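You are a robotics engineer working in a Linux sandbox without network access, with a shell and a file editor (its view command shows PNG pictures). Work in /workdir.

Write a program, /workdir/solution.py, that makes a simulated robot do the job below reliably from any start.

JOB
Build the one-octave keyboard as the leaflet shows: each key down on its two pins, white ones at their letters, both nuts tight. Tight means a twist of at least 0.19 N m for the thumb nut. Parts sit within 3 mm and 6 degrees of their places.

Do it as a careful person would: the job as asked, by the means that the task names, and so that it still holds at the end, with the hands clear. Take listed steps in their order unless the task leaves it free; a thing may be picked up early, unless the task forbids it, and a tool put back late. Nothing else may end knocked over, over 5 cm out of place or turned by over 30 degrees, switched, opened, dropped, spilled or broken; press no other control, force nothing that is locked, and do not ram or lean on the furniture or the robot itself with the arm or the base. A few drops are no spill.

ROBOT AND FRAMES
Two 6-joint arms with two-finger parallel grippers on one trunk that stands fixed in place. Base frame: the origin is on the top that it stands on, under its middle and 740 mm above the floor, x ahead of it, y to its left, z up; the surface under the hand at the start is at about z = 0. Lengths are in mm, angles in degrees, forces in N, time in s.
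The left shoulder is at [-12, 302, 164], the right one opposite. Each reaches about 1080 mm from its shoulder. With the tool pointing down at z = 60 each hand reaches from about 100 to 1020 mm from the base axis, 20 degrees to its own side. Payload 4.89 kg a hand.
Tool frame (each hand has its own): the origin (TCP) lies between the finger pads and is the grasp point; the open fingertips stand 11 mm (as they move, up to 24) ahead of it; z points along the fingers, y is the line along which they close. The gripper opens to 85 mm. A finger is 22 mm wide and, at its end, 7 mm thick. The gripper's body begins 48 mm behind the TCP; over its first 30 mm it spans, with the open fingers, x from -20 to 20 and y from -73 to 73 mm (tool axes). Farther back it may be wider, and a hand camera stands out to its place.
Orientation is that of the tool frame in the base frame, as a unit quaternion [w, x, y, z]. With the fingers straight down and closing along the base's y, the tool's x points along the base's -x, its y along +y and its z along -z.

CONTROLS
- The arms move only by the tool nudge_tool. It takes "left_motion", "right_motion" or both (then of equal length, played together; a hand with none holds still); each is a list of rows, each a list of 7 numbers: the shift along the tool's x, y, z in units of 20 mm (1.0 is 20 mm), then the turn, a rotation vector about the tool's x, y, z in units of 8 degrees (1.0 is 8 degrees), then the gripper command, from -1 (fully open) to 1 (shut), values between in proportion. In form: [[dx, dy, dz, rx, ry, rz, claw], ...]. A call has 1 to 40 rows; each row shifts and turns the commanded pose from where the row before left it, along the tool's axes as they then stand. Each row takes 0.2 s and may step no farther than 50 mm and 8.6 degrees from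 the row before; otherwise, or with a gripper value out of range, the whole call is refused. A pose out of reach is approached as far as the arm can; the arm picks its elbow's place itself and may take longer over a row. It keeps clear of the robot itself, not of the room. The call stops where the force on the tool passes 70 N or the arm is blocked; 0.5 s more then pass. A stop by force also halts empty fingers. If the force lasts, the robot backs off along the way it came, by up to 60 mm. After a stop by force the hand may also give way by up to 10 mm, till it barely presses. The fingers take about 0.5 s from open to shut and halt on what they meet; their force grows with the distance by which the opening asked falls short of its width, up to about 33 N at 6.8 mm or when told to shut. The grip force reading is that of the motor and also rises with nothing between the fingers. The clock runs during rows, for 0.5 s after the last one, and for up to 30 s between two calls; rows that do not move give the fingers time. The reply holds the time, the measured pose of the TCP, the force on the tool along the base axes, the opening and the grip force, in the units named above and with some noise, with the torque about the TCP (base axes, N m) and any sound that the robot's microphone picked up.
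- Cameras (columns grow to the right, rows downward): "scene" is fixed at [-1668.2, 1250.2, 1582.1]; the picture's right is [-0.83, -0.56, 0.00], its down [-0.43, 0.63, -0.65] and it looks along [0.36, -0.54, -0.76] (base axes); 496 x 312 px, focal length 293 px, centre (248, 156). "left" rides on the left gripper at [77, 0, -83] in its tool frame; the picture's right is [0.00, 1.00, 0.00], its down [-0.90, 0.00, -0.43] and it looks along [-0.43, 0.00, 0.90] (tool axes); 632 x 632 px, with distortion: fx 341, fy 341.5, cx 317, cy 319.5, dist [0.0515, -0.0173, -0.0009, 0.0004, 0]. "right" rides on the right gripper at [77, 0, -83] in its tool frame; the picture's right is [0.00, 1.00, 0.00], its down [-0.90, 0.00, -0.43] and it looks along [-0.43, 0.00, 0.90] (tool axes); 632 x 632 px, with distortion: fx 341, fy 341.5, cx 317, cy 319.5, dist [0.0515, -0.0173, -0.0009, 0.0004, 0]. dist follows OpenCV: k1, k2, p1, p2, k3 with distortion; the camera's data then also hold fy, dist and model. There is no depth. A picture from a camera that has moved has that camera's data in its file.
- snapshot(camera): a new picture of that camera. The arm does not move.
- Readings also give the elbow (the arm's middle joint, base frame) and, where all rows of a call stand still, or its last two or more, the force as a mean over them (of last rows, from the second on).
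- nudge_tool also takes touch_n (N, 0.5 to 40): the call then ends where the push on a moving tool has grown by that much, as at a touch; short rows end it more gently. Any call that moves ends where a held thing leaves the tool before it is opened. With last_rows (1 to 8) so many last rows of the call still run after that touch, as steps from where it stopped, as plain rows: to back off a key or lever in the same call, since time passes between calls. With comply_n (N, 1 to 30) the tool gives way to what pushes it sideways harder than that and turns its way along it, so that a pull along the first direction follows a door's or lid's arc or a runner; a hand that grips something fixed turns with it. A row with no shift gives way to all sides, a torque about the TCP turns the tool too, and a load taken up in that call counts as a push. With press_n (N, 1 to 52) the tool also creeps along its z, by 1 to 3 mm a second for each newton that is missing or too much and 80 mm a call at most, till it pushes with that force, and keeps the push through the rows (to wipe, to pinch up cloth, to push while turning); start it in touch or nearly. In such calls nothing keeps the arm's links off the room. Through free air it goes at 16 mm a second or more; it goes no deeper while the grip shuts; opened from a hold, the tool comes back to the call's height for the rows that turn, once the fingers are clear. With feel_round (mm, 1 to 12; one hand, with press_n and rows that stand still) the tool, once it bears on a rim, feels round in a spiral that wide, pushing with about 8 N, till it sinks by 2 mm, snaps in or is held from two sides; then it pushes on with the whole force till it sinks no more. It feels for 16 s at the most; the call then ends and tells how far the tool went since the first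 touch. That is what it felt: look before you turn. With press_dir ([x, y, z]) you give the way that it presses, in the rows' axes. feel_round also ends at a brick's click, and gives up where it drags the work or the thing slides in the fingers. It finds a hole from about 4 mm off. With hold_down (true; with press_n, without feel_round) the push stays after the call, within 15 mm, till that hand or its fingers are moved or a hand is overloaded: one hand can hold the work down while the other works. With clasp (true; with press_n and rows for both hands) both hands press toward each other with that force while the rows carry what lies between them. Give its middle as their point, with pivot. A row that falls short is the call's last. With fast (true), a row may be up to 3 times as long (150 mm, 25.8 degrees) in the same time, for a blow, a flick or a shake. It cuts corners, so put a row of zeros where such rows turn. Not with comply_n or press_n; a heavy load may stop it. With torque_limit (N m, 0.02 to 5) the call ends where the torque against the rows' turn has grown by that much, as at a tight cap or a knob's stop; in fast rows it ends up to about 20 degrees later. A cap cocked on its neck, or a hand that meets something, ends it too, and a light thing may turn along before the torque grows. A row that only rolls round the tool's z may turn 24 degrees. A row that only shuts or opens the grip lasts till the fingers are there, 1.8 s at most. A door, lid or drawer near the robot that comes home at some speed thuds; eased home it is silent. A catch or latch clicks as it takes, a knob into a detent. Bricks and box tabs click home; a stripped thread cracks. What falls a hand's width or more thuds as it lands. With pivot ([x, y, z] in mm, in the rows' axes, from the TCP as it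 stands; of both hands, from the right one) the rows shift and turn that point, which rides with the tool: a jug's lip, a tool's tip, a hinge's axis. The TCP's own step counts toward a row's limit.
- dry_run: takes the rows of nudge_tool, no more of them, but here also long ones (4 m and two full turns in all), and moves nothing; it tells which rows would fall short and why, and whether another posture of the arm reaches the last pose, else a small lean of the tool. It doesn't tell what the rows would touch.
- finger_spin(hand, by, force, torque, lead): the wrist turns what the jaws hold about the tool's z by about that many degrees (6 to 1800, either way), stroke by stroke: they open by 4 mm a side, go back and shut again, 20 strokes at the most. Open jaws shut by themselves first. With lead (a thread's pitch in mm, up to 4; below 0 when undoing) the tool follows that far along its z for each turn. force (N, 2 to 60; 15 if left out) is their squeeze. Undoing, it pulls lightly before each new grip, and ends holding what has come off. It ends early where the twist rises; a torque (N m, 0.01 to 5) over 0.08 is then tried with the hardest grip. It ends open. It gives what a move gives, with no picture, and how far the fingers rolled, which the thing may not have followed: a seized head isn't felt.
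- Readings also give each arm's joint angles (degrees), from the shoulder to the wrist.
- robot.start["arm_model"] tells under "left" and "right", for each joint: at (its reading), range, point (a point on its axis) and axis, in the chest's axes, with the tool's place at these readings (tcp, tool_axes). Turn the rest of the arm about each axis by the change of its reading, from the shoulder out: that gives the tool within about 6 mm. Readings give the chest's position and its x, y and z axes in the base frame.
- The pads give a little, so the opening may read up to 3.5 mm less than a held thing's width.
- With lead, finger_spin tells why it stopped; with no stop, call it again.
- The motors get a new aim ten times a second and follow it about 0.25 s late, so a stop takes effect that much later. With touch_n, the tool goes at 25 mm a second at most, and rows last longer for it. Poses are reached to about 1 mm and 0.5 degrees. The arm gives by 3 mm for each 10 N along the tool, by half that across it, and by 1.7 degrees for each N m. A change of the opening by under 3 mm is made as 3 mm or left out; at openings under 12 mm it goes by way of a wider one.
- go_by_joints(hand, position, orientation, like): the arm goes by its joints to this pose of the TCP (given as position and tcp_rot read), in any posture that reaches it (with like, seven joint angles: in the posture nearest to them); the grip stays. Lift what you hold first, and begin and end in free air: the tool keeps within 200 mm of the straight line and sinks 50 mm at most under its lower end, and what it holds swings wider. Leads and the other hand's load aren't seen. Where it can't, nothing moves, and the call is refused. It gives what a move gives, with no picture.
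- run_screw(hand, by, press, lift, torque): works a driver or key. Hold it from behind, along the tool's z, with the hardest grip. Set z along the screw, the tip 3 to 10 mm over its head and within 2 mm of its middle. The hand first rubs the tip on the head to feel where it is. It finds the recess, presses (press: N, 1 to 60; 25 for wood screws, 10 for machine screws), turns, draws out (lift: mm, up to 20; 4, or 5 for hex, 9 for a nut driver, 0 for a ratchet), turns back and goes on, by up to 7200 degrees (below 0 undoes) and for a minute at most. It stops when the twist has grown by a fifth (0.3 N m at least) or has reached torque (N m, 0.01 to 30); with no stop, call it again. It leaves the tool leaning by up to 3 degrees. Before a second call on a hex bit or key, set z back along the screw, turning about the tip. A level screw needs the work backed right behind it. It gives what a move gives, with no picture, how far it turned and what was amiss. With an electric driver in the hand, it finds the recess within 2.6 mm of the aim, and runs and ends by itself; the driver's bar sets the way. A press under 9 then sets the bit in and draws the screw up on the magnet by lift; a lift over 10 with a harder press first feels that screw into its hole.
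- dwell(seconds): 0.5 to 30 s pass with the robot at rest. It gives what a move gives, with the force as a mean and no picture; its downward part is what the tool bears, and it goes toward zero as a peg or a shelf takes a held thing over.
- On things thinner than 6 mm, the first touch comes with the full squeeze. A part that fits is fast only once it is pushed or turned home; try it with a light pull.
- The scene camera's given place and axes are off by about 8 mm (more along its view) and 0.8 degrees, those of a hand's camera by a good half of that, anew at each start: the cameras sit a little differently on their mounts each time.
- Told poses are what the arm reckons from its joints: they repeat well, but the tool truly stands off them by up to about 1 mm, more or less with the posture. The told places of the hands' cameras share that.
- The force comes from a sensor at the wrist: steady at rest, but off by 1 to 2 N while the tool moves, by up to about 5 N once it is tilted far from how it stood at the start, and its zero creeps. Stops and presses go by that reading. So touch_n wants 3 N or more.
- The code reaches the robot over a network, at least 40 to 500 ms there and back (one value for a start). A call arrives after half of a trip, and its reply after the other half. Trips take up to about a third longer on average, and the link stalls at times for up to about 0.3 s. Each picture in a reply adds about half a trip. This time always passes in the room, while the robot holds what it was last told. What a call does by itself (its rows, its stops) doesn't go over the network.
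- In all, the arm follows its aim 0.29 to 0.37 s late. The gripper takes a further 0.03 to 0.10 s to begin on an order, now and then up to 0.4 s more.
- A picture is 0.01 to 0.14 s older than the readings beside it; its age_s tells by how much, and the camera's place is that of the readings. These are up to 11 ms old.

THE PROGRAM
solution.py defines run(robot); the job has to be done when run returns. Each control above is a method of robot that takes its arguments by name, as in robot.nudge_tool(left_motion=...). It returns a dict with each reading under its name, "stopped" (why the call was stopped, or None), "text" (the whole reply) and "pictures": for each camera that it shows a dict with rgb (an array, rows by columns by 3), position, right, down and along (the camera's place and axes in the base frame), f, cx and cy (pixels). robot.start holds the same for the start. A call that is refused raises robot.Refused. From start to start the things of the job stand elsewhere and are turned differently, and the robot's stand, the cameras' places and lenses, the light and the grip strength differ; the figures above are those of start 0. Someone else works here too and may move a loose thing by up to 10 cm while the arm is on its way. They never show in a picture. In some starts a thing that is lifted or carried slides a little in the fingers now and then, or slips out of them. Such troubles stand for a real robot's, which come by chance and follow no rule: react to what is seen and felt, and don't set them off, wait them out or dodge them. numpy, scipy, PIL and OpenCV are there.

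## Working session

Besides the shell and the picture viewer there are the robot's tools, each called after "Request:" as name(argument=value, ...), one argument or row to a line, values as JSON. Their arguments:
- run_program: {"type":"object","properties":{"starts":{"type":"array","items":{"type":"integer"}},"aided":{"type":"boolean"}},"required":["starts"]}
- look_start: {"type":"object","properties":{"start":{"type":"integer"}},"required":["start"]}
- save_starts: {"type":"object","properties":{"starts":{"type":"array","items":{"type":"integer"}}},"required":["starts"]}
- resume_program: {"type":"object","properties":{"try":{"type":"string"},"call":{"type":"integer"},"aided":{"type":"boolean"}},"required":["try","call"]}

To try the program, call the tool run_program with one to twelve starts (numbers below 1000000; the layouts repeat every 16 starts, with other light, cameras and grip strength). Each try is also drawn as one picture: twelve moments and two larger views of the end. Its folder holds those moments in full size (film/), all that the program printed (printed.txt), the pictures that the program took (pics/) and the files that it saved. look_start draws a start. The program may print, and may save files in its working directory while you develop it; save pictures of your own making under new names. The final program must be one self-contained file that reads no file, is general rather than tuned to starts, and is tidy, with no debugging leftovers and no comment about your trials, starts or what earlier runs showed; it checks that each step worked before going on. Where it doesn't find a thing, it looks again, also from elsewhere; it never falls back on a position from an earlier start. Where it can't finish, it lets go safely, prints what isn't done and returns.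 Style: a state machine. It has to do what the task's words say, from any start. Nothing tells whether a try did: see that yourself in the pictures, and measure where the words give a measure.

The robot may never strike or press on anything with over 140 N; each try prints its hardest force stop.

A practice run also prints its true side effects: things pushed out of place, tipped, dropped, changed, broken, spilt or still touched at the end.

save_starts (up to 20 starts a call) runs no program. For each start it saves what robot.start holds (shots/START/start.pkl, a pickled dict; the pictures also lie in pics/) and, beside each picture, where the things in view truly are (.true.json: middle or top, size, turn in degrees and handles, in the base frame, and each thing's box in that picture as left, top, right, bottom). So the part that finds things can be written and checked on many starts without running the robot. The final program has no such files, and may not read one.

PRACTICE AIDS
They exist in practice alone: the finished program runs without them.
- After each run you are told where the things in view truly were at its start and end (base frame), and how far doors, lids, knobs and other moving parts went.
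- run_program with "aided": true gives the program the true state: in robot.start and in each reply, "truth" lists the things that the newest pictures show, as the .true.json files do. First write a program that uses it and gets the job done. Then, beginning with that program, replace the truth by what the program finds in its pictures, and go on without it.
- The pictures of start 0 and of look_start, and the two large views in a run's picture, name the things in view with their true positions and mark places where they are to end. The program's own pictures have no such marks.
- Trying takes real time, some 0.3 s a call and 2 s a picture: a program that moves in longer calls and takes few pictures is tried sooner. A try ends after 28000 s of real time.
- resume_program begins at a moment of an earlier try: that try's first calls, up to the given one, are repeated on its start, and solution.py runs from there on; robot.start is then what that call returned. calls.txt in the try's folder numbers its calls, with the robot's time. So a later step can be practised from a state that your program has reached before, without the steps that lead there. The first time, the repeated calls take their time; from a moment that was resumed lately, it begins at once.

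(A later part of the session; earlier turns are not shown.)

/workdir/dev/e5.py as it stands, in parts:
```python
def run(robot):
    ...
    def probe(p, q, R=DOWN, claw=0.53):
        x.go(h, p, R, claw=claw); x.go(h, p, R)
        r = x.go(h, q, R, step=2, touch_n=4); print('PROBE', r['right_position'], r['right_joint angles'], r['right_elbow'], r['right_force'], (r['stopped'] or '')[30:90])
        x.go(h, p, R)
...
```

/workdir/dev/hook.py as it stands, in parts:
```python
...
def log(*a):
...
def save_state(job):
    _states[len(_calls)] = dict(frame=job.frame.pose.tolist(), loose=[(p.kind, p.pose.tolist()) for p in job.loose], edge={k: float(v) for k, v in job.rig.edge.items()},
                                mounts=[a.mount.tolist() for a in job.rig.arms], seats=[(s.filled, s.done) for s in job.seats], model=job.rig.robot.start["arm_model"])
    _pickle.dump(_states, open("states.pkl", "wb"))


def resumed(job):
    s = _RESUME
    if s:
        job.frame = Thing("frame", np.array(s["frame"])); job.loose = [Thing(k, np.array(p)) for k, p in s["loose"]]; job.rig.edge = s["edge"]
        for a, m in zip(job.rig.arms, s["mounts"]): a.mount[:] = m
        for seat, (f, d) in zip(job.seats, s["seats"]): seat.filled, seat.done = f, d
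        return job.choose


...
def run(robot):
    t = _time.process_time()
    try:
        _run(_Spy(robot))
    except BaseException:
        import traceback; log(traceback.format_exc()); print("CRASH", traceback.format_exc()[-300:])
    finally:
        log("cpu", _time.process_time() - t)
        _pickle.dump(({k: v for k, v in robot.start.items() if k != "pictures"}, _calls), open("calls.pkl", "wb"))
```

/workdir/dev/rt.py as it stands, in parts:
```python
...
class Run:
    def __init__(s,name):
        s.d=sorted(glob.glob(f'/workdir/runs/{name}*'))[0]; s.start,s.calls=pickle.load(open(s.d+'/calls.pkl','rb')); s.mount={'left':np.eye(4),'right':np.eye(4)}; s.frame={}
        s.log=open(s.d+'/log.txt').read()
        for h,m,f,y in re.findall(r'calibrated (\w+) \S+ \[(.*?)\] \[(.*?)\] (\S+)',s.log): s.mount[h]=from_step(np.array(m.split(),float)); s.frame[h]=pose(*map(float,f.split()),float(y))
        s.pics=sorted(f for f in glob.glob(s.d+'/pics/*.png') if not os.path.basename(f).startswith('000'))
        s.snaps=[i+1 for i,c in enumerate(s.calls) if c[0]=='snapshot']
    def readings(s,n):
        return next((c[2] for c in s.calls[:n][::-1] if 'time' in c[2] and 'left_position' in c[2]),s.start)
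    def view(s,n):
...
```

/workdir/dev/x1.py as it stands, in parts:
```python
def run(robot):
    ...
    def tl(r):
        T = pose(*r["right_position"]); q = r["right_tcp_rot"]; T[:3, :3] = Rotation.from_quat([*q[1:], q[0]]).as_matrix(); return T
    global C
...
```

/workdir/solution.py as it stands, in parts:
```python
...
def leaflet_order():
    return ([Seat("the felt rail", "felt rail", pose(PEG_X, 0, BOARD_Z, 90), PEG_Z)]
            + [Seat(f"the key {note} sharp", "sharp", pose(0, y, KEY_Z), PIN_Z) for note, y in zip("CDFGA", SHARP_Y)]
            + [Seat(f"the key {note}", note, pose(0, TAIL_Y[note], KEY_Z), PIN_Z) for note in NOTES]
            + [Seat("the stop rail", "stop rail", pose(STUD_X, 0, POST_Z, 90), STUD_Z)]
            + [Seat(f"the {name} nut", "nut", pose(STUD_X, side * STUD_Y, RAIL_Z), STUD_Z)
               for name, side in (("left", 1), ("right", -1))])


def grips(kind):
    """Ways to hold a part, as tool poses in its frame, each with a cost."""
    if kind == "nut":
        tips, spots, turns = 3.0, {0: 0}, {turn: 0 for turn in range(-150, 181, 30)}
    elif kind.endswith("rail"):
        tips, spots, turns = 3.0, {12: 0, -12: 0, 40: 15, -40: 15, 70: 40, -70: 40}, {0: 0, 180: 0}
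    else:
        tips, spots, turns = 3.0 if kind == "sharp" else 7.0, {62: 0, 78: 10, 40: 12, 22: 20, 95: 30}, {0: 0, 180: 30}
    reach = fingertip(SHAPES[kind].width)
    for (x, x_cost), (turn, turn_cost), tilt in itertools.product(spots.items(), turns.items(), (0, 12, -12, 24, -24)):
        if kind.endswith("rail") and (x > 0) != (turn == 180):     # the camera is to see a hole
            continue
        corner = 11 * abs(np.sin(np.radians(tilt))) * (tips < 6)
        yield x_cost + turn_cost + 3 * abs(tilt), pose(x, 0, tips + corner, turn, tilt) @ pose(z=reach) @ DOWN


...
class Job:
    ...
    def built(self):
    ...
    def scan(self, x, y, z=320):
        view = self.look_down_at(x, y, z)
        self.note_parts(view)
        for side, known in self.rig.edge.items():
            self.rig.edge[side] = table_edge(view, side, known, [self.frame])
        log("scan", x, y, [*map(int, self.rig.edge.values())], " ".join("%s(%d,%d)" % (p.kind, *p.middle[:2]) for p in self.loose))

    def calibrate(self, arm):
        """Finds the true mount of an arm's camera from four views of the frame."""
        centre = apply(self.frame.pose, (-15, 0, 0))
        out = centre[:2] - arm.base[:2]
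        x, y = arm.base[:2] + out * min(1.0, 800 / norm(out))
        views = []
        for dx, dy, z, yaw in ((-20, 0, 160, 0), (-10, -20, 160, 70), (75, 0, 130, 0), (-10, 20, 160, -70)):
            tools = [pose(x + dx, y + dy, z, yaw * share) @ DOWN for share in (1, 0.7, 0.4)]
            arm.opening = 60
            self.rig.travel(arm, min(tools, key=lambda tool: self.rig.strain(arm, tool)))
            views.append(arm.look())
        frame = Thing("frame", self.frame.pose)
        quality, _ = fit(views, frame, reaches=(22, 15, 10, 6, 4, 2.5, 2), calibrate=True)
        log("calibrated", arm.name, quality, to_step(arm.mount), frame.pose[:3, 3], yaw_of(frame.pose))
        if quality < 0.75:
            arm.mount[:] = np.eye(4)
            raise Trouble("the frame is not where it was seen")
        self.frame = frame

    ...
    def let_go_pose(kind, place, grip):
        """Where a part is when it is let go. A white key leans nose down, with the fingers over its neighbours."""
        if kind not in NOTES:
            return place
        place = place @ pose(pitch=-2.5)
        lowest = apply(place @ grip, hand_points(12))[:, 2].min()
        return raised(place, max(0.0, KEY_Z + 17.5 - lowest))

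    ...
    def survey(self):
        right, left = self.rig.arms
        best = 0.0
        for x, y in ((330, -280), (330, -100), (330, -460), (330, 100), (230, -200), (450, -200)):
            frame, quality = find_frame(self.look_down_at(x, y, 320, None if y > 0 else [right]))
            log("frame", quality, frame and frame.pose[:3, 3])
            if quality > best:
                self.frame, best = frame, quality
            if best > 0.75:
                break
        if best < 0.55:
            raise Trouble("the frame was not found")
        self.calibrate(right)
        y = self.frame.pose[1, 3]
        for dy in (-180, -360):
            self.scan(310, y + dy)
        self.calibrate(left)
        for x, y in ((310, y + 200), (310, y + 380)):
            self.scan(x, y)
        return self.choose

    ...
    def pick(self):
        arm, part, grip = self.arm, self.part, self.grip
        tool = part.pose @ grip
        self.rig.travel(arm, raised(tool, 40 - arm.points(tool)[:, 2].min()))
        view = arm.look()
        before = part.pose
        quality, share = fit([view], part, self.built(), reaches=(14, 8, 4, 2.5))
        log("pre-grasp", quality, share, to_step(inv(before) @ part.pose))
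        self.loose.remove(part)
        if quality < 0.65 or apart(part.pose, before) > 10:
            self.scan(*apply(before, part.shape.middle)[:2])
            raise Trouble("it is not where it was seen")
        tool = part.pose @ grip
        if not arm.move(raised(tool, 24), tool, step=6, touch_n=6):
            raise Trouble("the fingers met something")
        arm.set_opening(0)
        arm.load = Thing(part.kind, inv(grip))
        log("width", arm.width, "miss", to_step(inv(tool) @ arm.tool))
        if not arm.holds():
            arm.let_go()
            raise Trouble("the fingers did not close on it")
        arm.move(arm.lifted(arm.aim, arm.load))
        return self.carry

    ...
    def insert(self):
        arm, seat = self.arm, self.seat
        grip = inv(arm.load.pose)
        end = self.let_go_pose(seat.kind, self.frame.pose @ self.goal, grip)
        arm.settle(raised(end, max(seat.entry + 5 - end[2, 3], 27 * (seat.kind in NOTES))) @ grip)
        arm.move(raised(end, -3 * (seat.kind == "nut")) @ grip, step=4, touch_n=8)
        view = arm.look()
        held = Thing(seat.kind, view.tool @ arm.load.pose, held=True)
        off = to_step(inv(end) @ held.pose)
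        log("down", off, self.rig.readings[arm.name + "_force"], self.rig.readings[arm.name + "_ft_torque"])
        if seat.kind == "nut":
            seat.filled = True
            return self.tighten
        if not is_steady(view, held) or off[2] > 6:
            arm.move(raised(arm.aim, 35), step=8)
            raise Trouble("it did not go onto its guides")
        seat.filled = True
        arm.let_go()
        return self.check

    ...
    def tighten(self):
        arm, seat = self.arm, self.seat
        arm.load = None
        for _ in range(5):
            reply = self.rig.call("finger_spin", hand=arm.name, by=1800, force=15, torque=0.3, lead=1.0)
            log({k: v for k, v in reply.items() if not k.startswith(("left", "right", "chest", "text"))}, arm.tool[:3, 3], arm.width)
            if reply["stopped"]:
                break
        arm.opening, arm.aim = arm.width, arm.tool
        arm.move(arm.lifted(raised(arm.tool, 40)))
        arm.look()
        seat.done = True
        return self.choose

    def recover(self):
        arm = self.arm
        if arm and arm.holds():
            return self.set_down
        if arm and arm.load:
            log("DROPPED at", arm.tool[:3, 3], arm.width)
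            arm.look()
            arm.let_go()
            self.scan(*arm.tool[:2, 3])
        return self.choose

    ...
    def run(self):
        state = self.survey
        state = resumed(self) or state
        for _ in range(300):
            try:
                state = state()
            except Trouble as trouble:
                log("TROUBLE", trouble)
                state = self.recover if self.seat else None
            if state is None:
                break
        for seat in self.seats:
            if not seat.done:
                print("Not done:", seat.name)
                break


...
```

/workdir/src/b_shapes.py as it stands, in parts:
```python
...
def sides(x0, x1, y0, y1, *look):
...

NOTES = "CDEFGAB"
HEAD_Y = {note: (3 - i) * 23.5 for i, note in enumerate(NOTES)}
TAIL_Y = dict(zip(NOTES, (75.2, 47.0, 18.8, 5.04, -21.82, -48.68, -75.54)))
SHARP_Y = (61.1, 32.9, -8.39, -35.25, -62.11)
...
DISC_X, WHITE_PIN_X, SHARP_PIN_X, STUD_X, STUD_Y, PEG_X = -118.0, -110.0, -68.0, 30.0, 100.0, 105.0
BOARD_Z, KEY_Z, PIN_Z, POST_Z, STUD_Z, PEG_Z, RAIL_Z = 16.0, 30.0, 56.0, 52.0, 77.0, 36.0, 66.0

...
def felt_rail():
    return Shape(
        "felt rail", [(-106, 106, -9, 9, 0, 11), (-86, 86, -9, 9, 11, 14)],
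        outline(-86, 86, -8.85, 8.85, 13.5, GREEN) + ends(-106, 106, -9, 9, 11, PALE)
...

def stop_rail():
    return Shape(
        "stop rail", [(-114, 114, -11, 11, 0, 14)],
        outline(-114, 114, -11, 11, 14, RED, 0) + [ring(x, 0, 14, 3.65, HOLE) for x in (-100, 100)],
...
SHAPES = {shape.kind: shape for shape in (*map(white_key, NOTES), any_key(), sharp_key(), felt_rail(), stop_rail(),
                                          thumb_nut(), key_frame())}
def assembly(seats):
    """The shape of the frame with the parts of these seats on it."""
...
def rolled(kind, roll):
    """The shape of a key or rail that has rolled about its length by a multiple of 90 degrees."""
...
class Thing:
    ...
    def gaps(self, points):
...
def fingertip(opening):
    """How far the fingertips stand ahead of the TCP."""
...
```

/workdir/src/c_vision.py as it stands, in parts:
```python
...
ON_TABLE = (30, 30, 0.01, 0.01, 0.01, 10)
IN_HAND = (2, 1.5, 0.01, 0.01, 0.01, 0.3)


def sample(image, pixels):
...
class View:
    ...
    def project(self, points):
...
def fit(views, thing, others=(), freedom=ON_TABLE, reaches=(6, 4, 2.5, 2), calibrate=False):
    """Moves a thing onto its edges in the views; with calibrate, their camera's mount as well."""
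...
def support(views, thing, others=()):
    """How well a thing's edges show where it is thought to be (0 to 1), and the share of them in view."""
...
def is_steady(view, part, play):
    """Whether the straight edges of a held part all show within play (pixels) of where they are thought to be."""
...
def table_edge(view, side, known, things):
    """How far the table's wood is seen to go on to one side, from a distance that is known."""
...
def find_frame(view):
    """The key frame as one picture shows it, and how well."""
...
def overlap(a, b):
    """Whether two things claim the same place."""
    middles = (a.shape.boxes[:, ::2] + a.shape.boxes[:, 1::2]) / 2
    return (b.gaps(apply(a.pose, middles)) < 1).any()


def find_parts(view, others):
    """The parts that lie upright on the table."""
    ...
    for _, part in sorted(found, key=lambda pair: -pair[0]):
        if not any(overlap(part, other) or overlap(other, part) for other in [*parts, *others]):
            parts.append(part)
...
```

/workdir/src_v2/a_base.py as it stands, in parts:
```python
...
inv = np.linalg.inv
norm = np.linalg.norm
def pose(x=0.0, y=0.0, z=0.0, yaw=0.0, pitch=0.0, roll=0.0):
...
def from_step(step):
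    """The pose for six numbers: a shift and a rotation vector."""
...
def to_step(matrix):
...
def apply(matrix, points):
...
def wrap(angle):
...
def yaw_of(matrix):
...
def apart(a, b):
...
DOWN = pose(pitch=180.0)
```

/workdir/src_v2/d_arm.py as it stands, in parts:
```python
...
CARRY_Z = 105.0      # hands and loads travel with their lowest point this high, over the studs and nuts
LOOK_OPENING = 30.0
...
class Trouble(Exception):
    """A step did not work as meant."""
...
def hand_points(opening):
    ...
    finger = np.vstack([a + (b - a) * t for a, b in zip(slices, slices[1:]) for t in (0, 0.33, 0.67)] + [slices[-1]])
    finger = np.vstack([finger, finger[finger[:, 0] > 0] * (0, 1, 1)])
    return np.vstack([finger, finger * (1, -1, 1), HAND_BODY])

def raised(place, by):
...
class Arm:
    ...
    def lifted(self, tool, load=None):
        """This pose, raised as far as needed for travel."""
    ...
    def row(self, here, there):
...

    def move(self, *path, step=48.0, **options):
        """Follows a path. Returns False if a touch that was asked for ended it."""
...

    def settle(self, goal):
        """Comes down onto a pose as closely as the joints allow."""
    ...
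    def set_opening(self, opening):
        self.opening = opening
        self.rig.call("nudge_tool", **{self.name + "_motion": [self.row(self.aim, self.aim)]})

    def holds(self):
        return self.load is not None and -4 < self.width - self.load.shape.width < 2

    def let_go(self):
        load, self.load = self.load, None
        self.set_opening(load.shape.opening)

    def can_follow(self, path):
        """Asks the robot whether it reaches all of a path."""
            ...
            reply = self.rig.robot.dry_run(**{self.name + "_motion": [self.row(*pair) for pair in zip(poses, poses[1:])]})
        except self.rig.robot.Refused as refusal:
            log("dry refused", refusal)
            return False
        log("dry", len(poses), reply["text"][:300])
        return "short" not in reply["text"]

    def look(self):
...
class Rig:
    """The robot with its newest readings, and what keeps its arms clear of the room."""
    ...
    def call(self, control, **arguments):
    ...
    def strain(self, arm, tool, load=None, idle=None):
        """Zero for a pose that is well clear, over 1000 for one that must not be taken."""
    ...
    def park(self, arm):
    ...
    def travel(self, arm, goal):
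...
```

```bash
cd /workdir && python3 - <<'E'
s=open('src/d_arm.py').read()
s=s.replace('''    finger = np.vstack([finger, finger[finger[:, 0] > 0] * (0, 1, 1)])
''','''    tip = np.vstack([slices[0], (slices[0, ::2] + slices[0, 1::2]) / 2])
    finger = np.vstack([finger, finger[finger[:, 0] > 0] * (0, 1, 1), tip, tip * (0.5, 1, 1), tip[-1:] * (0, 1, 1)])
''')
a=s.index('    def move(self'); b=s.index('    def settle')
s=s[:a]+'''    def nudge(self, rows, **options):
        return self.rig.call("nudge_tool", **{self.name + "_motion": rows}, **options)["stopped"]

    def move(self, *path, step=None, **options):
        """Follows a path. Returns False if a touch that was asked for ended it."""
        rows = self.rows(path, step or (36.0 if self.load else 48.0))
        for first in range(0, len(rows), 40):
            stopped = self.nudge(rows[first:first + 40], **options)
            if stopped or (self.load and not self.holds()):
                log("stopped:", stopped)
                self.aim = self.tool
                if "touch_n" in options and self.holds() == bool(self.load):
                    return False
                raise Trouble(f"the {self.name} arm was stopped or has lost its load")
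        goal = [goal for goal in path if goal is not None][-1]
        miss = to_step(inv(goal) @ self.tool)
        short = norm(miss[:3]) > 6 or norm(miss[3:]) > 3
        self.aim = goal @ from_step(miss * (1 if short else 0.5))
        if short:
            raise Trouble(f"the {self.name} arm fell short")
        return True

    def rub(self, shifts, force, **options):
        """Presses along the tool while it makes these shifts across it."""
        stopped = self.nudge([[x / 20, y / 20, 0, 0, 0, 0, self.claw] for x, y in shifts], press_n=force, **options)
        log("rub", stopped, self.tool[:3, 3], self.rig.readings["text"][-200:] if options else "")
        self.aim = self.tool

    def back_off(self, distance):
        self.move(self.aim @ pose(z=-distance), step=20)

'''+s[b:]
s=s.replace('''        self.rig.call("nudge_tool", **{self.name + "_motion": [self.row(self.aim, self.aim)]})
''','''        self.nudge([self.row(self.aim, self.aim)])
''')
s=s.replace('''load.shape.width < 2

    def let_go(self):
        load, self.load = self.load, None
        self.set_opening(load.shape.opening)
''','''load.shape.width < 3

    def grasp(self, shape, grip):
        self.set_opening(0)
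        self.load = Thing(shape, inv(grip))
        log("width", self.width)
        if not self.holds():
            self.let_go()
            raise Trouble("the fingers did not close on the part")

    def let_go(self):
        load, self.load = self.load, None
        self.set_opening(load.shape.opening)

    @property
    def carried(self):
        return Thing(self.load.shape, self.tool @ self.load.pose, aloft=True)
''')
s=s.replace('''            log("dry refused", refusal)
''','').replace('except self.rig.robot.Refused as refusal:','except self.rig.robot.Refused:')
s=s.replace('''        log("dry", len(poses), reply["text"][:300])
        return "short" not in reply["text"]
''','''        if "short" in reply["text"]: log("dry", len(poses), reply["text"][:300])
        return "short" not in reply["text"]
''')
s+='''
    def look_around(self, x, y, z, offsets=((0, 0),), arms=None):
        """Pictures from some offsets round this place, or round the nearest one that a hand comes to with ease."""
        best, least = None, np.inf
        shifts = sorted(itertools.product(range(-100, 101, 25), range(-250, 251, 25)), key=norm)
        for (dx, dy), arm in itertools.product(shifts, arms or self.arms):
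            tools = [pose(x + dx + ahead, y + dy + left, z) @ DOWN for ahead, left in offsets]
            cost = 0.5 * np.hypot(dx, dy) + 0.05 * norm((x, y, z) - arm.base) + 0.04 * apart(arm.tool, tools[0])
            if cost < least:
                cost += max(self.strain(arm, tool) for tool in tools)
            if cost < least:
                best, least = (arm, tools), cost
        arm, tools = best
        arm.opening, views = LOOK_OPENING, []
        for tool in tools:
            self.travel(arm, tool)
            views.append(arm.look())
        return views
'''
open('src/d_arm.py','w').write(s)
E
cat > src/e_job.py <<'E'

# ---------------------------------------------------------------- seats and grips

class Seat:
    """A place on the frame and the shape of the part that goes there. Its guides' tips are at height entry."""

    def __init__(self, name, kind, place, entry):
        self.name, self.kind, self.shape, self.pose, self.entry = name, kind, SHAPES[kind], place, entry
        self.filled = self.down = self.tight = False
        self.high_spot = None     # where to press on a part that is not down
        self.tries = self.slides = self.misses = self.presses = self.spins = 0

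    @property
    def done(self):
        return self.filled and self.down and (self.tight or self.kind != "nut")

    def takes(self, part, frame):
        """Whether a part is on this seat's guides."""
        off = inv(frame.pose @ self.pose) @ part.pose
        ends = apply(off, [(-60, 0, 0), (60, 0, 0)]) if self.kind != "nut" else np.zeros((1, 3))
        return (part.shape is self.shape and norm(off[:2, 3]) < 3 and off[2, 3] < 8 and off[2, 2] > 0.98
                and abs(ends[:, 1]).max() < 3.5 and (off[0, 0] > 0 or self.kind not in KEYS))


def leaflet_order():
    return ([Seat("the felt rail", "felt rail", pose(PEG_X, 0, BOARD_Z, 90), PEG_Z)]
            + [Seat(f"the key {note} sharp", "sharp", pose(0, y, KEY_Z), PIN_Z) for note, y in zip("CDFGA", SHARP_Y)]
            + [Seat(f"the key {note}", note, pose(0, TAIL_Y[note], KEY_Z), PIN_Z) for note in NOTES]
            + [Seat("the stop rail", "stop rail", pose(STUD_X, 0, POST_Z, 90), STUD_Z)]
            + [Seat(f"the {name} nut", "nut", pose(STUD_X, side * STUD_Y, RAIL_Z), STUD_Z)
               for name, side in (("left", 1), ("right", -1))])


def grips(shape, for_seat):
    """Ways to hold a part, as tool poses in its frame, each with a cost."""
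    heights, turns = {3: 0}, {0: 0, 180: 0}     # of the fingertips over the part's underside
    if shape.kind == "nut":
        spots, turns = {0: 0}, {turn: 0 for turn in range(-150, 181, 30)}
        heights = heights if for_seat else {3: 0, 8: 30}
    elif not for_seat:
        spots = {x: 0.2 * abs(x - 25 * (shape.kind in KEYS)) for x in range(-72, int(shape.high[0]) - 12, 12)}
        heights = {3: 0, shape.height - 8: 15, shape.height - 5: 50}
    elif shape.kind in KEYS:
        spots, turns = {62: 0, 78: 10, 40: 12, 22: 20, 95: 30}, {0: 0, 180: 30}
        heights = {7: 0} if shape.kind in NOTES else heights
    else:
        spots = {12: 0, -12: 0, 40: 15, -40: 15, 70: 40, -70: 40}
    for x, height, turn, tilt in itertools.product(spots, heights, turns, (0, 12, -12, 24, -24)):
        if for_seat and shape.kind.endswith("rail") and (x > 0) != (turn == 180):     # the camera is to see a hole
            continue
        corner = 11 * abs(np.sin(np.radians(tilt))) * (height < 6)
        grip = pose(x, 0, height + corner, turn, tilt) @ pose(z=fingertip(shape.width)) @ DOWN
        if finger_gap(grip, shape.opening, [Thing(shape, np.eye(4))]) > 2:
            yield spots[x] + heights[height] + turns[turn] + 3 * abs(tilt), grip


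def finger_gap(tool, opening, things):
    points = apply(tool, hand_points(opening))
    return min([thing.gaps(points).min() for thing in things if norm(thing.middle - tool[:3, 3]) < 330] + [50])


def room_round(part, things):
    points = apply(part.pose, part.shape.hull)
    return min([thing.gaps(points).min() for thing in things if norm(thing.middle - part.middle) < 400] + [50])


def let_go_pose(kind, place, grip):
    """Where a part is when it is let go. A white key leans nose down, with the fingers over its neighbours."""
    if kind not in NOTES:
        return place
    place = place @ pose(pitch=-2.5)
    lowest = apply(place @ grip, hand_points(12))[:, 2].min()
    return raised(place, max(0.0, KEY_Z + 17.5 - lowest))


def cheapest(options, count=1):
    """Of options that begin with their cost, those that cost least and can be taken, without it."""
    return [option[1:] for option in sorted(options, key=lambda option: option[0])[:count] if option[0] < 1000]


# ---------------------------------------------------------------- the job

STEREO = ((0, -70), (0, 70), (85, 0))
PECKS = ((0, 0), (0, 0), (1.1, 0), (-1.1, 0), (0, 1.1), (0, -1.1))     # offsets for a part that misses its guides


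class Job:
    """The state machine. Each state is a method that returns the next one."""

    def __init__(self, robot):
        self.rig = Rig(robot)
        self.seats = leaflet_order()
        self.frame = None     # with the parts that are on it
        self.frame_moved = False
        self.loose = []     # the parts whose places are known
        self.lost = []     # the parts that have to be found again, where they last were
        self.span = None     # between these two y the parts were laid out
        self.snags = []     # places where a grasp has failed
        self.seat = self.arm = self.part = self.grip = self.goal = None

    # -- what is known of the room

    def around(self, part):
        return [self.frame] + [other for other in self.loose if other is not part]

    def fill(self, seat, filled=True):
        seat.filled, seat.down, seat.tight = filled, False, False
        self.frame = Thing(assembly([seat for seat in self.seats if seat.filled]), self.frame.pose)

    def follow_frame(self, views, before=()):
        """Keeps the frame's pose up to date, as this camera sees it."""
        frame = Thing(self.frame.shape, self.frame.pose)
        quality, share = fit(views, frame, [*before, *self.loose], NUDGED, (8, 5, 3, 2))
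        log("frame", quality, share, to_step(inv(self.frame.pose) @ frame.pose)[[0, 1, 5]])
        self.frame_moved = quality < 0.5
        if self.frame_moved:
            raise Trouble("the frame is not where it was")
        self.frame = frame

    def has(self, kind):
        return any(part.kind == kind for part in self.loose)

    def scan(self, x, y):
        """Brings the list of loose parts, and the table's known extent, up to date with one picture."""
        view, = self.rig.look_around(x, y, 320)
        fixed = [self.frame] + [part for part in self.loose if part.astray]
        seen = find_parts(view, fixed)
        for old in (part for part in self.loose if not part.astray):
            same = [new for new in seen if overlap(new, old)]
            quality, share = support([view], old, fixed)
            if not same and (share < 0.6 or quality > 0.45):
                seen.append(old)
            elif same and same[0].kind == "key" and apart(same[0].pose, old.pose) < 15 and old.kind in KEYS:
                same[0].shape = old.shape
        self.loose = seen + fixed[1:]
        for side, known in self.rig.edge.items():
            self.rig.edge[side] = table_edge(view, side, known, [self.frame])
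        log("scan", x, y, [*map(int, self.rig.edge.values())], " ".join("%s(%d,%d)" % (p.kind, *p.middle[:2]) for p in self.loose))

    def seek(self, kind, x, y):
        """Looks from three sides for a part, however it may lie near this place."""
        views = self.rig.look_around(x, y, 230, STEREO)
        log("seek", kind, x, y); save_seek(self, kind, views)
        if np.hypot(*(self.frame.middle[:2] - (x, y))) < 200:
            self.follow_frame(views)
        for other in list(self.loose):
            if support(views, other, self.around(other))[1] > 0.6:
                if fit(views, other, self.around(other), reaches=(5, 3, 2))[0] < 0.55:
                    self.loose.remove(other)
                    self.lost.append(other)
        part = find_stray(views, kind, self.around(None), [self.frame.pose @ self.seat.pose])
        log("found", part and (part.shape.roll, part.middle, to_step(part.pose)[3:]))
        if part and not self.seat.filled and self.seat.takes(part, self.frame):
            self.fill(self.seat)
        elif part:
            self.loose.append(part)
        return part is not None

    def calibrate(self, arm):
        """Finds the true mount of an arm's camera from four views of the frame."""
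        centre = apply(self.frame.pose, (-15, 0, 0))
        out = centre[:2] - arm.base[:2]
        x, y = arm.base[:2] + out * min(1.0, 800 / norm(out))
        views = []
        for dx, dy, z, yaw in ((-20, 0, 160, 0), (-10, -20, 160, 70), (75, 0, 130, 0), (-10, 20, 160, -70)):
            tools = [pose(x + dx, y + dy, z, yaw * share) @ DOWN for share in (1, 0.7, 0.4)]
            arm.opening = 60
            self.rig.travel(arm, min(tools, key=lambda tool: self.rig.strain(arm, tool)))
            views.append(arm.look())
        quality, _ = fit(views, self.frame, reaches=(22, 15, 10, 6, 4, 2.5, 2), calibrate=True)
        log("calibrated", arm.name, quality, to_step(arm.mount), self.frame.pose[:3, 3], yaw_of(self.frame.pose))
        if quality < 0.75:
            arm.mount[:] = np.eye(4)
            raise Trouble("the frame is not where it was seen")

    # -- planning

    def takes(self, part, for_seat):
        """Ways to take a part up: cost, arm and grip."""
        others = self.around(part)
        for cost, grip in grips(part.shape, for_seat):
            tool = part.pose @ grip
            gap = min(finger_gap(tool, part.shape.opening, others),
                      4 * apply(tool, hand_points(part.shape.opening))[:, 2].min() - 4)
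            cost += 8 * max(0, 5 - gap) + 100 * sum(apart(tool, snag) < 15 for snag in self.snags)
            for arm in self.rig.arms if gap > 0.5 else ():
                yield cost + self.rig.strain(arm, tool) + 0.1 * norm(part.middle - arm.base), arm, grip

    def ways_to_seat(self, part):
        """Ways to take a part up and onto the seat: cost, arm, part, grip and the part's goal on the frame."""
        for cost, arm, grip in self.takes(part, True):
            turns = ([turn - yaw_of(grip) for turn in (0, 60, -60)] if part.kind == "nut"
                     else [0] if part.kind in KEYS else [0, 180])
            for goal in (self.seat.pose @ pose(yaw=turn) for turn in turns if cost < 1000):
                end = let_go_pose(part.kind, self.frame.pose @ goal, grip) @ grip
                if finger_gap(end, part.shape.opening, [Thing(SHAPES["frame"], self.frame.pose)]) > 2:
                    turning = abs(wrap(yaw_of(end) - yaw_of(part.pose @ grip))) + abs(yaw_of(end))
                    yield (cost + self.rig.strain(arm, end) + 0.1 * norm(end[:3, 3] - arm.base) + 0.05 * turning,
                           arm, part, grip, goal)

    def feasible(self, arm, part, grip, goal):
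        self.rig.park(self.rig.other(arm))
        arm.opening = part.shape.opening
        try:
            path = self.rig.way(arm, arm.aim, part.pose @ grip)
            if goal is not None:
                end = let_go_pose(part.kind, self.frame.pose @ goal, grip) @ grip
                path += self.rig.way(arm, part.pose @ grip, end, Thing(part.shape, inv(grip)))
        except Trouble:
            return False
        return arm.can_follow(path)

    def free_places(self, shape):
        """Places on the table, among those where the parts were laid out, with room for a part: cost and pose."""
        for dx, y, yaw in itertools.product((0, -30), np.arange(*self.span, 12.0), (0, 180)):
            place = pose(self.frame.middle[0] + dx, y, 0, yaw) @ pose(-shape.middle[0])
            room = room_round(Thing(shape, place), self.around(None))
            if room > 13:
                yield 3 * max(0, 35 - room) + 0.1 * yaw + 0.1 * abs(y) - 0.2 * dx, place

    def meetings(self, giver, shape):
        """Ways for the other hand to take a part over so that it then lies as shape does: cost, tool poses, grip."""
        taker, load = self.rig.other(giver), giver.load
        grip, change = inv(load.pose), load.shape.turn @ inv(shape.turn)
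        holds = [(cost, hold) for cost, hold in grips(shape, False)
                 if hold[2, 2] < -0.999 and hold[2, 3] < 4 + fingertip(shape.width) and abs(hold[0, 3] - grip[0, 3]) > 55]
        holds = [hold for hold, in cheapest(holds, 2)]
        for (place,), yaw in itertools.product(cheapest(self.free_places(shape), 24)[::4], range(0, 360, 20)):
            middle = apply(place, shape.middle)
            part = pose(*middle[:2], CARRY_Z + 25, yaw, 0, wrap(shape.roll - load.shape.roll) / 2) @ pose(*-load.shape.middle)
            for hold in holds if giver.side * part[1, 2] > 0.5 else ():
                giving, taking = part @ grip, part @ change @ hold
                yield (self.rig.strain(giver, giving, load) + self.rig.strain(taker, taking) + 0.1 * abs(middle[1])
                       + 50 * abs(part[0, 2]) + 0.05 * (abs(yaw_of(giving)) + abs(yaw_of(taking))), giving, taking, hold)

    # -- states

    def survey(self):
        """Finds the frame, calibrates the cameras on it and finds the parts beside it."""
        right, left = self.rig.arms
        best = 0.0
        for x, y in ((330, -280), (330, -100), (330, -460), (330, 100), (230, -200), (450, -200)):
            frame, quality = find_frame(*self.rig.look_around(x, y, 320, arms=None if y > 0 else [right]))
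            log("frame", quality, frame and frame.pose[:3, 3])
            if quality > best:
                self.frame, best = frame, quality
            if best > 0.75:
                break
        if best < 0.55:
            raise Trouble("the frame was not found")
        y = self.frame.pose[1, 3]
        for arm, offsets in ((right, (-180, -360)), (left, (200, 380))):
            self.calibrate(arm)
            for dy in offsets:
                self.scan(310, y + dy)
        laid_out = [thing.middle[1] for thing in self.around(None) if thing.kind != "nut"]
        self.span = min(laid_out), max(laid_out)
        return self.choose

    def choose(self):
        """Decides what comes next."""
        if self.span is None:
            return self.survey
        if self.frame_moved:
            return self.find_frame_again
        seat = self.seat = next((seat for seat in self.seats if not seat.done), None)
        if seat is None:
            return None
        log("=====", seat.name, self.rig.readings["time"]); save_state(self)
        seat.tries += 1
        if seat.tries > 30:
            return None
        if self.lost:
            return self.locate
        if seat.filled:
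            return self.tighten if seat.kind == "nut" and not seat.tight else self.inspect
        return self.plan if self.has(seat.kind) else self.search

    def find_frame_again(self):
        views = self.rig.look_around(*self.frame.middle[:2], 320, ((20, -60), (20, 60)))
        self.frame = find_near(views, self.frame)
        self.follow_frame(views)
        return self.choose

    def locate(self):
        """Finds a part that has fallen or has been moved."""
        part = self.lost[0]
        for dx, dy in ((0, 0), (0, -140), (0, 140), (-130, 0), (110, 0))[:dev_seeks()]:
            if self.seek(part.kind, part.middle[0] + dx, part.middle[1] + dy):
                break
        self.lost.remove(part)
        return self.choose

    def search(self):
        """Looks all over the table for a part that has not been seen."""
        kind, y = self.seat.kind, self.frame.pose[1, 3]
        spots = [(x, y + dy) for x in (330, 200) for dy in (0, -200, 200, -400, 400)] + [(450, y + 300), (450, y - 300)]
        if kind in KEYS:
            first = [apply(part.pose, (-70, 0, 0))[:2] for part in self.loose if part.kind == "key"]
        else:
            first = [(200, -150), (200, 100), (130, -250), (130, 200)]
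        for spot in first + spots:
            self.scan(*spot)
            if self.has(kind):
                return self.choose
        self.loose = [part for part in self.loose if part.kind != "key"]
        if not any(self.seek(kind, *spot) for spot in first + spots):
            self.seat.tries += 15
        return self.choose

    def plan(self):
        """Chooses a hand and a grip. A part that lies astray is first laid upright on the table."""
        strays = sorted((part for part in self.loose if part.astray), key=lambda part: -part.middle[2])
        parts = strays[:1] or [part for part in self.loose if part.kind == self.seat.kind]
        direct = (way for part in parts if not part.astray for way in self.ways_to_seat(part))
        detours = ((cost, arm, part, grip, None) for part in parts for cost, arm, grip in self.takes(part, False))
        for ways in (direct, detours):
            for way in cheapest(ways, 16):
                if self.feasible(*way):
                    self.arm, self.part, self.grip, self.goal = way
                    log("plan", self.arm.name, self.part.kind, self.part.middle, to_step(self.grip @ DOWN), self.goal is None)
                    return self.pick
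        self.part = parts[0]
        return self.drag

    def drag(self):
        """Draws a part, with the shut fingers on its top, away from what keeps them off its sides."""
        part, options = self.part, []
        others, shape = self.around(part), part.shape
        room = room_round(part, others)
        for x, angle in itertools.product([0] if part.kind == "nut" else range(-60, 101, 20), range(0, 360, 45)):
            way = pose(yaw=angle)[:3, 0]
            if min(room_round(Thing(shape, part.pose @ pose(*way * far)), others) for far in (8, 25)) < min(room, 3) - 1.5:
                continue
            top = max(box[5] for box in shape.boxes if box[0] - 11 < x < box[1] + 11)
            for turn in (0, 180):
                tool = part.pose @ pose(x, 3 * way[1], top + 2 + fingertip(0), turn) @ DOWN
                gain = finger_gap(part.pose @ pose(*way * 25) @ pose(x, 0, 3 + fingertip(shape.width)) @ DOWN, shape.opening, others)
                options += [(self.rig.strain(arm, tool) - 10 * min(gain, 12) + 0.2 * abs(x) + 0.1 * norm(part.middle - arm.base)
                             + 100 * sum(apart(tool, snag) < 15 for snag in self.snags), arm, tool, part.pose[:3, :3] @ way)
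                            for arm in self.rig.arms if finger_gap(tool, 0, others) > 1]
        self.loose.remove(part)
        self.lost.append(part)
        for arm, tool, way in cheapest(options):
            log("drag", arm.name, tool[:3, 3], way)
            self.snags.append(tool)
            self.press_at(arm, tool, [(way @ tool[:3, :3])[:2] * 4] * 7, 6)
        return self.choose

    def press_at(self, arm, tool, shifts, force):
        arm.opening = 0
        self.rig.travel(arm, tool @ pose(z=-12))
        arm.move(tool @ pose(z=2), step=4, touch_n=4)
        arm.rub(shifts, force)
        arm.back_off(25)

    def pick(self):
        arm, part, grip = self.arm, self.part, self.grip
        self.rig.travel(arm, part.pose @ grip @ pose(z=-38))
        before = part.pose
        self.loose.remove(part)
        self.lost.append(part)
        quality, share = fit([arm.look()], part, self.around(part), reaches=(6, 4, 2.5) if part.astray else (14, 8, 4, 2.5))
        log("pre-grasp", quality, share, to_step(inv(before) @ part.pose)[[0, 1, 5]])
        if quality < (0.5 if part.astray else 0.65) or apart(part.pose, before) > 10:
            self.snags += [before @ grip] * int(part.astray)
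            raise Trouble("the part is not where it was seen")
        tool = part.pose @ grip
        self.snags.append(tool)
        try:
            if not arm.move(tool @ pose(z=-24), tool, step=6, touch_n=6):
                raise Trouble("the fingers met something")
            arm.grasp(part.shape, grip)
        except Trouble:
            arm.back_off(30)
            raise
        self.snags.pop()
        self.lost.remove(part)
        if part.pose[2, 3] > 5 and not arm.move(raised(arm.aim, 30), step=5, touch_n=15):     # it may be wedged
            arm.let_go()
            self.lost.append(part)
            self.snags.append(tool)
            arm.back_off(30)
            raise Trouble("the part is stuck")
        arm.move(arm.lifted(arm.aim, arm.load))
        return self.carry if self.goal is not None else self.hand_over if part.shape.roll else self.put_down

    def hand_over(self):
        """Passes a part that has rolled over to the other hand, which takes it a quarter turn nearer to upright."""
        giver, taker = self.arm, self.rig.other(self.arm)
        roll = giver.load.shape.roll
        shapes = [rolled(giver.load.kind, new) for new in ((90, 270) if roll == 180 else (0,))]
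        taker.opening = round(shapes[0].width + 24)
        for giving, taking, hold, shape in cheapest(((*way, shape) for shape in shapes for way in self.meetings(giver, shape)), 10):
            giver_path = self.rig.way(giver, giver.aim, giving, giver.load)
            taker_path = self.rig.way(taker, taker.aim, taking @ pose(z=-90), idle=giving)
            if giver.can_follow(giver_path) and taker.can_follow(taker_path + [taking]):
                break
        else:
            raise Trouble("the hands cannot meet")
        log("meeting", giving[:3, 3], yaw_of(giving), yaw_of(taking), hold[0, 3])
        giver.move(*giver_path)
        taker.move(*taker_path, taking @ pose(z=-35))
        try:
            dev_look(taker)
            if not taker.move(taking, step=6, touch_n=8):
                raise Trouble("the fingers met something")
            taker.grasp(shape, hold)
            log("forces", self.rig.readings["left_force"], self.rig.readings["right_force"])
            giver.let_go()
            self.arm = taker
        finally:
            self.rig.other(self.arm).back_off(100)
        return self.put_down

    def put_down(self):
        """Lays the held part on the table: back where it was, or else where there is room."""
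        arm = self.arm
        shape, grip = arm.load.shape, inv(arm.load.pose)
        places = [*self.free_places(shape), *([] if self.goal is None else [(-50, self.part.pose)])]
        options = ((cost + self.rig.strain(arm, place @ grip, arm.load) + 0.1 * norm(place[:3, 3] - arm.base), place)
                   for cost, place in places)
        for place, in cheapest(options, 8):
            tool = raised(place, -shape.low[2]) @ grip
            if arm.can_follow(self.rig.way(arm, arm.aim, tool, arm.load)):
                self.rig.travel(arm, raised(tool, 30))
                arm.move(raised(tool, 16), tool, step=4, touch_n=5)
                arm.let_go()
                self.loose.append(Thing(shape, place))
                log("put down", shape.kind, shape.roll, self.loose[-1].middle, arm.tool[2, 3] - tool[2, 3])
                arm.back_off(30)
                return self.choose
        raise Trouble("there is no room to put the part down")

    def carry(self):
        """Brings the part over its seat, and sees how it sits in the fingers and where the frame is."""
        arm, seat = self.arm, self.seat
        end = let_go_pose(seat.kind, self.frame.pose @ self.goal, self.grip)
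        self.rig.travel(arm, arm.lifted(end @ self.grip, arm.load))
        dev_drop(self)
        view, held = arm.look(), arm.carried
        quality, _ = fit([view], held, freedom=NUT_IN_HAND if seat.kind == "nut" else IN_HAND, reaches=(10, 5, 3))
        slide = to_step(self.grip @ inv(view.tool) @ held.pose)
        log("in hand", quality, slide[[0, 1, 2, 5]], arm.width)
        if quality < 0.55 or norm(slide[:3]) > 3.5 or (seat.slides < 3 and not is_steady(view, held, 3.5)):
            seat.slides += 1
            raise Trouble("the part has slid in the fingers")
        arm.load.pose = inv(view.tool) @ held.pose
        self.follow_frame([view], [held])
        return self.insert

    def insert(self):
        """Lowers the part onto its guides."""
        arm, seat = self.arm, self.seat
        grip = inv(arm.load.pose)
        end = let_go_pose(seat.kind, self.frame.pose @ self.goal, grip) @ pose(*PECKS[seat.misses % len(PECKS)])
        if seat.kind in NOTES:     # its nose goes in a little to the right, clear of the key before it
            shy = end @ pose(yaw=0.5 + dev_bias(seat))
            arm.settle(raised(shy, 29) @ grip)
            if arm.move(raised(shy, 18) @ grip, step=4, touch_n=8):
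                arm.move(raised(end, 16) @ grip, end @ grip, step=4, touch_n=8)
        else:
            arm.settle(raised(end, seat.entry + 5 - end[2, 3]) @ grip)
            arm.move(end @ grip, step=4, touch_n=8)
        if seat.kind == "nut" and arm.carried.pose[2, 3] > STUD_Z - 2.5:
            arm.rub([(0, 0)] * 2, 8, feel_round=3)
        view, held = arm.look(), arm.carried
        off = to_step(inv(end) @ held.pose)
        quality, _ = fit([view], held, freedom=IN_HAND, reaches=(5, 3))
        log("down", off, quality, self.rig.readings[arm.name + "_force"], self.rig.readings[arm.name + "_ft_torque"])
        if off[2] > (STUD_Z - 2.5 - RAIL_Z if seat.kind == "nut" else 6) or not is_steady(view, held, 6):
            seat.misses += 1
            arm.move(raised(arm.aim, 30), step=8)
            if seat.misses % 3:
                return self.carry
            raise Trouble("the part does not go onto its guides")
        self.fill(seat)
        if seat.kind == "nut":
            arm.load = None
            return self.spin
        arm.let_go()
        arm.back_off(25)
        return self.inspect

    def inspect(self):
        """Looks at the keyboard from both sides and sees which parts are down on their seats."""
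        views = self.rig.look_around(*apply(self.frame.pose, (15, 0, 0))[:2], 200, ((0, 80), (0, -80)))
        self.follow_frame(views)
        filled = [seat for seat in self.seats if seat.filled]
        for seat in filled:
            place = self.frame.pose @ seat.pose
            part, rest = Thing(seat.shape, place), Thing(assembly([s for s in filled if s is not seat]), self.frame.pose)
            quality, share = fit(views, part, [rest], SEATED, (7, 4, 2.5))
            spots = np.array([(x, seat.shape.middle[1] * (x < 0), 0) for x in PRESS_AT[seat.kind]])
            heights = apply(inv(place) @ part.pose, spots)[:, 2]
            if not seat.down or heights.max() > 1.5 or quality < 0.6: log("check", seat.name, quality, share, to_step(inv(place) @ part.pose), heights)
            seat.high_spot = None
            if share < 0.25 and seat.down:
                continue
            if quality < 0.45 or not seat.takes(part, self.frame):
                self.fill(seat, False)
                self.lost.append(part)
                continue
            seat.down = heights.max() < 2.8 or seat.presses >= 4
            if not seat.down:
                seat.high_spot = spots[heights.argmax()] + (0, 0, heights.max())
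        return self.press if not self.lost and any(seat.filled and not seat.down for seat in self.seats) else self.choose

    def press(self):
        """Presses a part down where it stands up, with a small rub that lets it find its guides."""
        seat = max((seat for seat in self.seats if seat.filled and not seat.down), key=lambda seat: -seat.high_spot[0])
        seat.presses += 1
        if seat.kind == "nut":
            seat.tight = False
            return self.choose
        x, y, height = seat.high_spot
        top = max(box[5] for box in seat.shape.boxes if box[0] < x < box[1])
        tools = [self.frame.pose @ seat.pose @ pose(x, y, height + top + fingertip(0), turn) @ DOWN for turn in (0, 180)]
        for arm, tool in cheapest((self.rig.strain(arm, tool) + 0.1 * apart(arm.tool, tool) + 0.1 * abs(yaw_of(tool)), arm, tool)
                                  for arm in self.rig.arms for tool in tools):
            log("press", seat.name, seat.high_spot)
            self.press_at(arm, tool, [(0, -2.5), (0, 0), (0, 2.5), (0, 2), (0, 0), (2, -2), (-4, 0), (2, 0), (0, 0)], 4)
        return self.inspect

    def tighten(self):
        """Puts the open fingers round a nut that is on its stud."""
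        seat = self.seat
        nut = Thing(seat.shape, self.frame.pose @ seat.pose)
        fit(self.rig.look_around(*nut.middle[:2], 200, STEREO[:2]), nut, freedom=SEATED, reaches=(7, 4, 2.5))
        for arm, grip in cheapest(self.takes(nut, True)):
            arm.opening = seat.shape.opening
            self.rig.travel(arm, raised(nut.pose @ grip, 20))
            if arm.move(nut.pose @ grip, step=4, touch_n=6):
                self.arm = arm
                return self.spin
        raise Trouble("the fingers cannot get round the nut")

    def spin(self):
        """Runs the nut down till the twist has risen."""
        arm, seat = self.arm, self.seat
        for _ in range(5):
            reply = self.rig.call("finger_spin", hand=arm.name, by=1800, force=15, torque=0.3, lead=1.0)
            log({k: v for k, v in reply.items() if not k.startswith(("left", "right", "chest", "text", "truth"))}, arm.tool[:3, 3], arm.width)
            if reply["stopped"]:
                break
        seat.tight = "rose to the torque" in (reply["stopped"] or "")
        arm.opening, arm.aim = max(arm.width, seat.shape.opening), arm.tool
        arm.back_off(30)
        return self.inspect

    def recover(self):
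        """Takes stock after a step that did not work."""
        for arm in self.rig.arms:
            if arm.load and not arm.holds():
                log("DROPPED at", arm.tool[:3, 3], arm.width)
                self.lost.append(arm.carried)
                arm.let_go()
        return self.put_down if self.arm and self.arm.load else self.choose

    def let_down(self):
        """Lowers the held part onto what is below it and lets go."""
        arm = self.arm
        try:
            arm.move(raised(arm.aim, -arm.points(arm.aim, arm.load)[:, 2].min()), step=5, touch_n=5)
        finally:
            self.lost.append(arm.carried)
            arm.let_go()
        arm.back_off(30)
        return self.choose

    def run(self):
        state, troubles = self.survey, 0     # troubles since a step last worked
        state = resumed(self) or state
        while state and troubles < 8:
            try:
                last, state = state, state()
                troubles *= last in (self.recover, self.choose)
            except (Trouble, self.rig.robot.Refused) as trouble:
                log("TROUBLE", trouble)
                troubles += 1
                state = self.let_down if troubles > 2 and self.arm and self.arm.load else self.recover
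        for arm in self.rig.arms:
            try:
                self.rig.park(arm)
            except Trouble as trouble:
                print("The hand is not parked:", trouble)
        left = [seat.name for seat in self.seats if not seat.done or seat.presses >= 4]
        print("Not done: " + ", ".join(left) if left else "The keyboard is built.")


def run(robot):
    Job(robot).run()
E
python3 - <<'E'
s=open('/workdir/src/b_shapes.py').read()
s=s.replace('NOTES = "CDEFGAB"\n','NOTES = tuple("CDEFGAB")\nKEYS = (*NOTES, "sharp")\n')
s=s.replace('BOARD_Z, KEY_Z, PIN_Z','''PRESS_AT = {**{note: (-115, 95) for note in NOTES}, "sharp": (-60, 95),
            "felt rail": (-75, 75), "stop rail": (-75, 75), "nut": (0,)}
BOARD_Z, KEY_Z, PIN_Z''',1)
open('/workdir/src/b_shapes.py','w').write(s)
s=open('/workdir/src/c_vision.py').read()
s=s.replace('''IN_HAND = (2, 1.5, 0.01, 0.01, 0.01, 0.3)
''','''NUDGED = (2, 2, 0.01, 0.01, 0.01, 0.5)
IN_HAND = (2, 1.5, 0.01, 0.01, 0.01, 0.3)
NUT_IN_HAND = (0.1, 0.3, 3, 0.01, 0.01, 0.01)
SEATED = (1.5, 1.5, 8, 1, 4, 1)
''')
s=s.replace('''    middles = (a.shape.boxes[:, ::2] + a.shape.boxes[:, 1::2]) / 2
    return (b.gaps(apply(a.pose, middles)) < 1).any()
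''','''    return any((two.gaps(apply(one.pose, (one.shape.boxes[:, ::2] + one.shape.boxes[:, 1::2]) / 2)) < 1).any()
               for one, two in ((a, b), (b, a)))
''').replace('overlap(part, other) or overlap(other, part) for','overlap(part, other) for')
open('/workdir/src/c_vision.py','w').write(s)
E
```

```text
(no output)
```

```bash
cd /workdir && cat >> src/c_vision.py <<'E'


def quick_scores(views, shape, places):
    """How well a shape's edges show in the views, for many poses at once."""
    keep = np.arange(len(shape.points))[::1 + len(shape.points) // 80]
    probes = np.vstack([shape.points[keep] + side * 2.5 * shape.outward[keep] for side in (-1, 1)])
    tone, scores = shape.tone[keep], []
    for batch in np.array_split(np.float32(places), 1 + len(places) // 2000):
        points = np.float32(probes) @ batch[:, :3, :3].transpose(0, 2, 1) + batch[:, None, :3, 3]
        total = count = 0
        for view in views:
            where = view.project(points)
            colour, free = sample(view.log, where), sample(view.free, where)
            change = colour[:, :len(keep)] - colour[:, len(keep):]
            change = np.where(tone.any(1), (change * tone).sum(2), norm(change, axis=2) / 2)
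            seen = free[:, :len(keep)] * free[:, len(keep):]
            total, count = total + ((change / 0.15).clip(-1, 1) * seen).sum(1), count + seen.sum(1)
        scores.append(total / np.maximum(count, 0.6 * len(keep) * len(views)))
    return np.concatenate(scores)


def find_near(views, thing):
    """A thing that has been moved over the table by up to 120 mm."""
    shifts = np.arange(-120, 121, 4.0)
    places = np.array([thing.pose @ pose(x, y, 0, yaw) for x in shifts for y in shifts for yaw in range(-24, 25, 3)])
    found = [Thing(thing.shape, place) for place in places[np.argsort(-quick_scores(views[:1], thing.shape, places))[:12]]]
    return max(found, key=lambda candidate: fit(views, candidate, reaches=(8, 5, 3, 2))[0])


def find_stray(views, kind, others, hints):
    return None
E
python3 - <<'E'
import pickle
for i in range(16):
    s=pickle.load(open(f'/workdir/shots/{i}/start.pkl','rb')); print(i,s['left_position'],s['right_position'],end=' | ')
s=open('/workdir/dev/hook.py').read()
s=s.replace('''def resumed(job):''','''_seeks = []


def _dump(t):
    return (t.kind, t.shape.roll, t.pose.tolist())


def save_seek(job, kind, views):
    _seeks.append(dict(call=len(_calls), kind=kind, frame=job.frame.pose.tolist(), filled=[s.filled for s in job.seats], seat=job.seats.index(job.seat), loose=[_dump(p) for p in job.loose]))
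    _pickle.dump(_seeks, open("seeks.pkl", "wb"))


def dev_drop(job): pass
def dev_bias(seat): return 0
def dev_look(arm): pass
def dev_seeks(): return 9


def resumed(job):''')
s=s.replace('''loose=[(p.kind, p.pose.tolist()) for p in job.loose], edge''','''loose=[_dump(p) for p in job.loose], lost=[_dump(p) for p in job.lost], span=[float(v) for v in job.span], edge''')
s=s.replace('''seats=[(s.filled, s.done) for s in job.seats]''','''seats=[(s.filled, bool(s.down), s.tight) for s in job.seats]''')
s=s.replace('''        job.frame = Thing("frame", np.array(s["frame"])); job.loose = [Thing(k, np.array(p)) for k, p in s["loose"]]; job.rig.edge = s["edge"]''',
'''        job.loose, job.lost = ([Thing(rolled(k, r), np.array(p)) for k, r, p in s[n]] for n in ("loose", "lost")); job.rig.edge = s["edge"]; job.span = s["span"]''')
s=s.replace('''        for seat, (f, d) in zip(job.seats, s["seats"]): seat.filled, seat.done = f, d
''','''        for seat, v in zip(job.seats, s["seats"]): seat.filled, seat.down, seat.tight = v
        job.frame = Thing(assembly([t for t in job.seats if t.filled]), np.array(s["frame"]))
''')
s=s.replace('''    t = _time.process_time()
''','''    t = _time.process_time()
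    import os; log(os.getcwd())
''')
open('/workdir/dev/hook.py','w').write(s)
E
```

```text
0 [559.4, -42.4, 328.5] [405.1, -388.1, 324.8] | 1 [387.2, -34.7, 337.9] [155.1, -669.6, 324.7] | 2 [465.2, -93.0, 298.4] [145.3, -661.9, 297.8] | 3 [384.1, -56.8, 350.0] [156.8, -671.7, 272.1] | 4 [386.3, -36.8, 330.5] [361.4, -507.0, 309.1] | 5 [466.1, -90.6, 318.3] [143.6, -661.4, 360.0] | 6 [556.3, 70.6, 270.2] [392.5, -400.8, 359.4] | 7 [474.9, -9.4, 284.1] [357.4, -490.5, 353.8] | 8 [559.9, -36.1, 311.8] [309.8, -773.3, 286.1] | 9 [472.6, -43.0, 297.6] [350.3, -893.7, 273.6] | 10 [559.0, -39.9, 306.5] [395.2, -504.6, 333.2] | 11 [560.5, -21.3, 329.1] [341.4, -445.8, 312.9] | 12 [465.3, -93.0, 327.9] [153.0, -668.0, 287.5] | 13 [471.4, -53.5, 287.9] [146.1, -662.0, 291.1] | 14 [651.0, 94.2, 283.1] [446.1, -340.0, 310.8] | 15 [471.4, -52.6, 285.5] [268.9, -659.8, 320.3] | 
```

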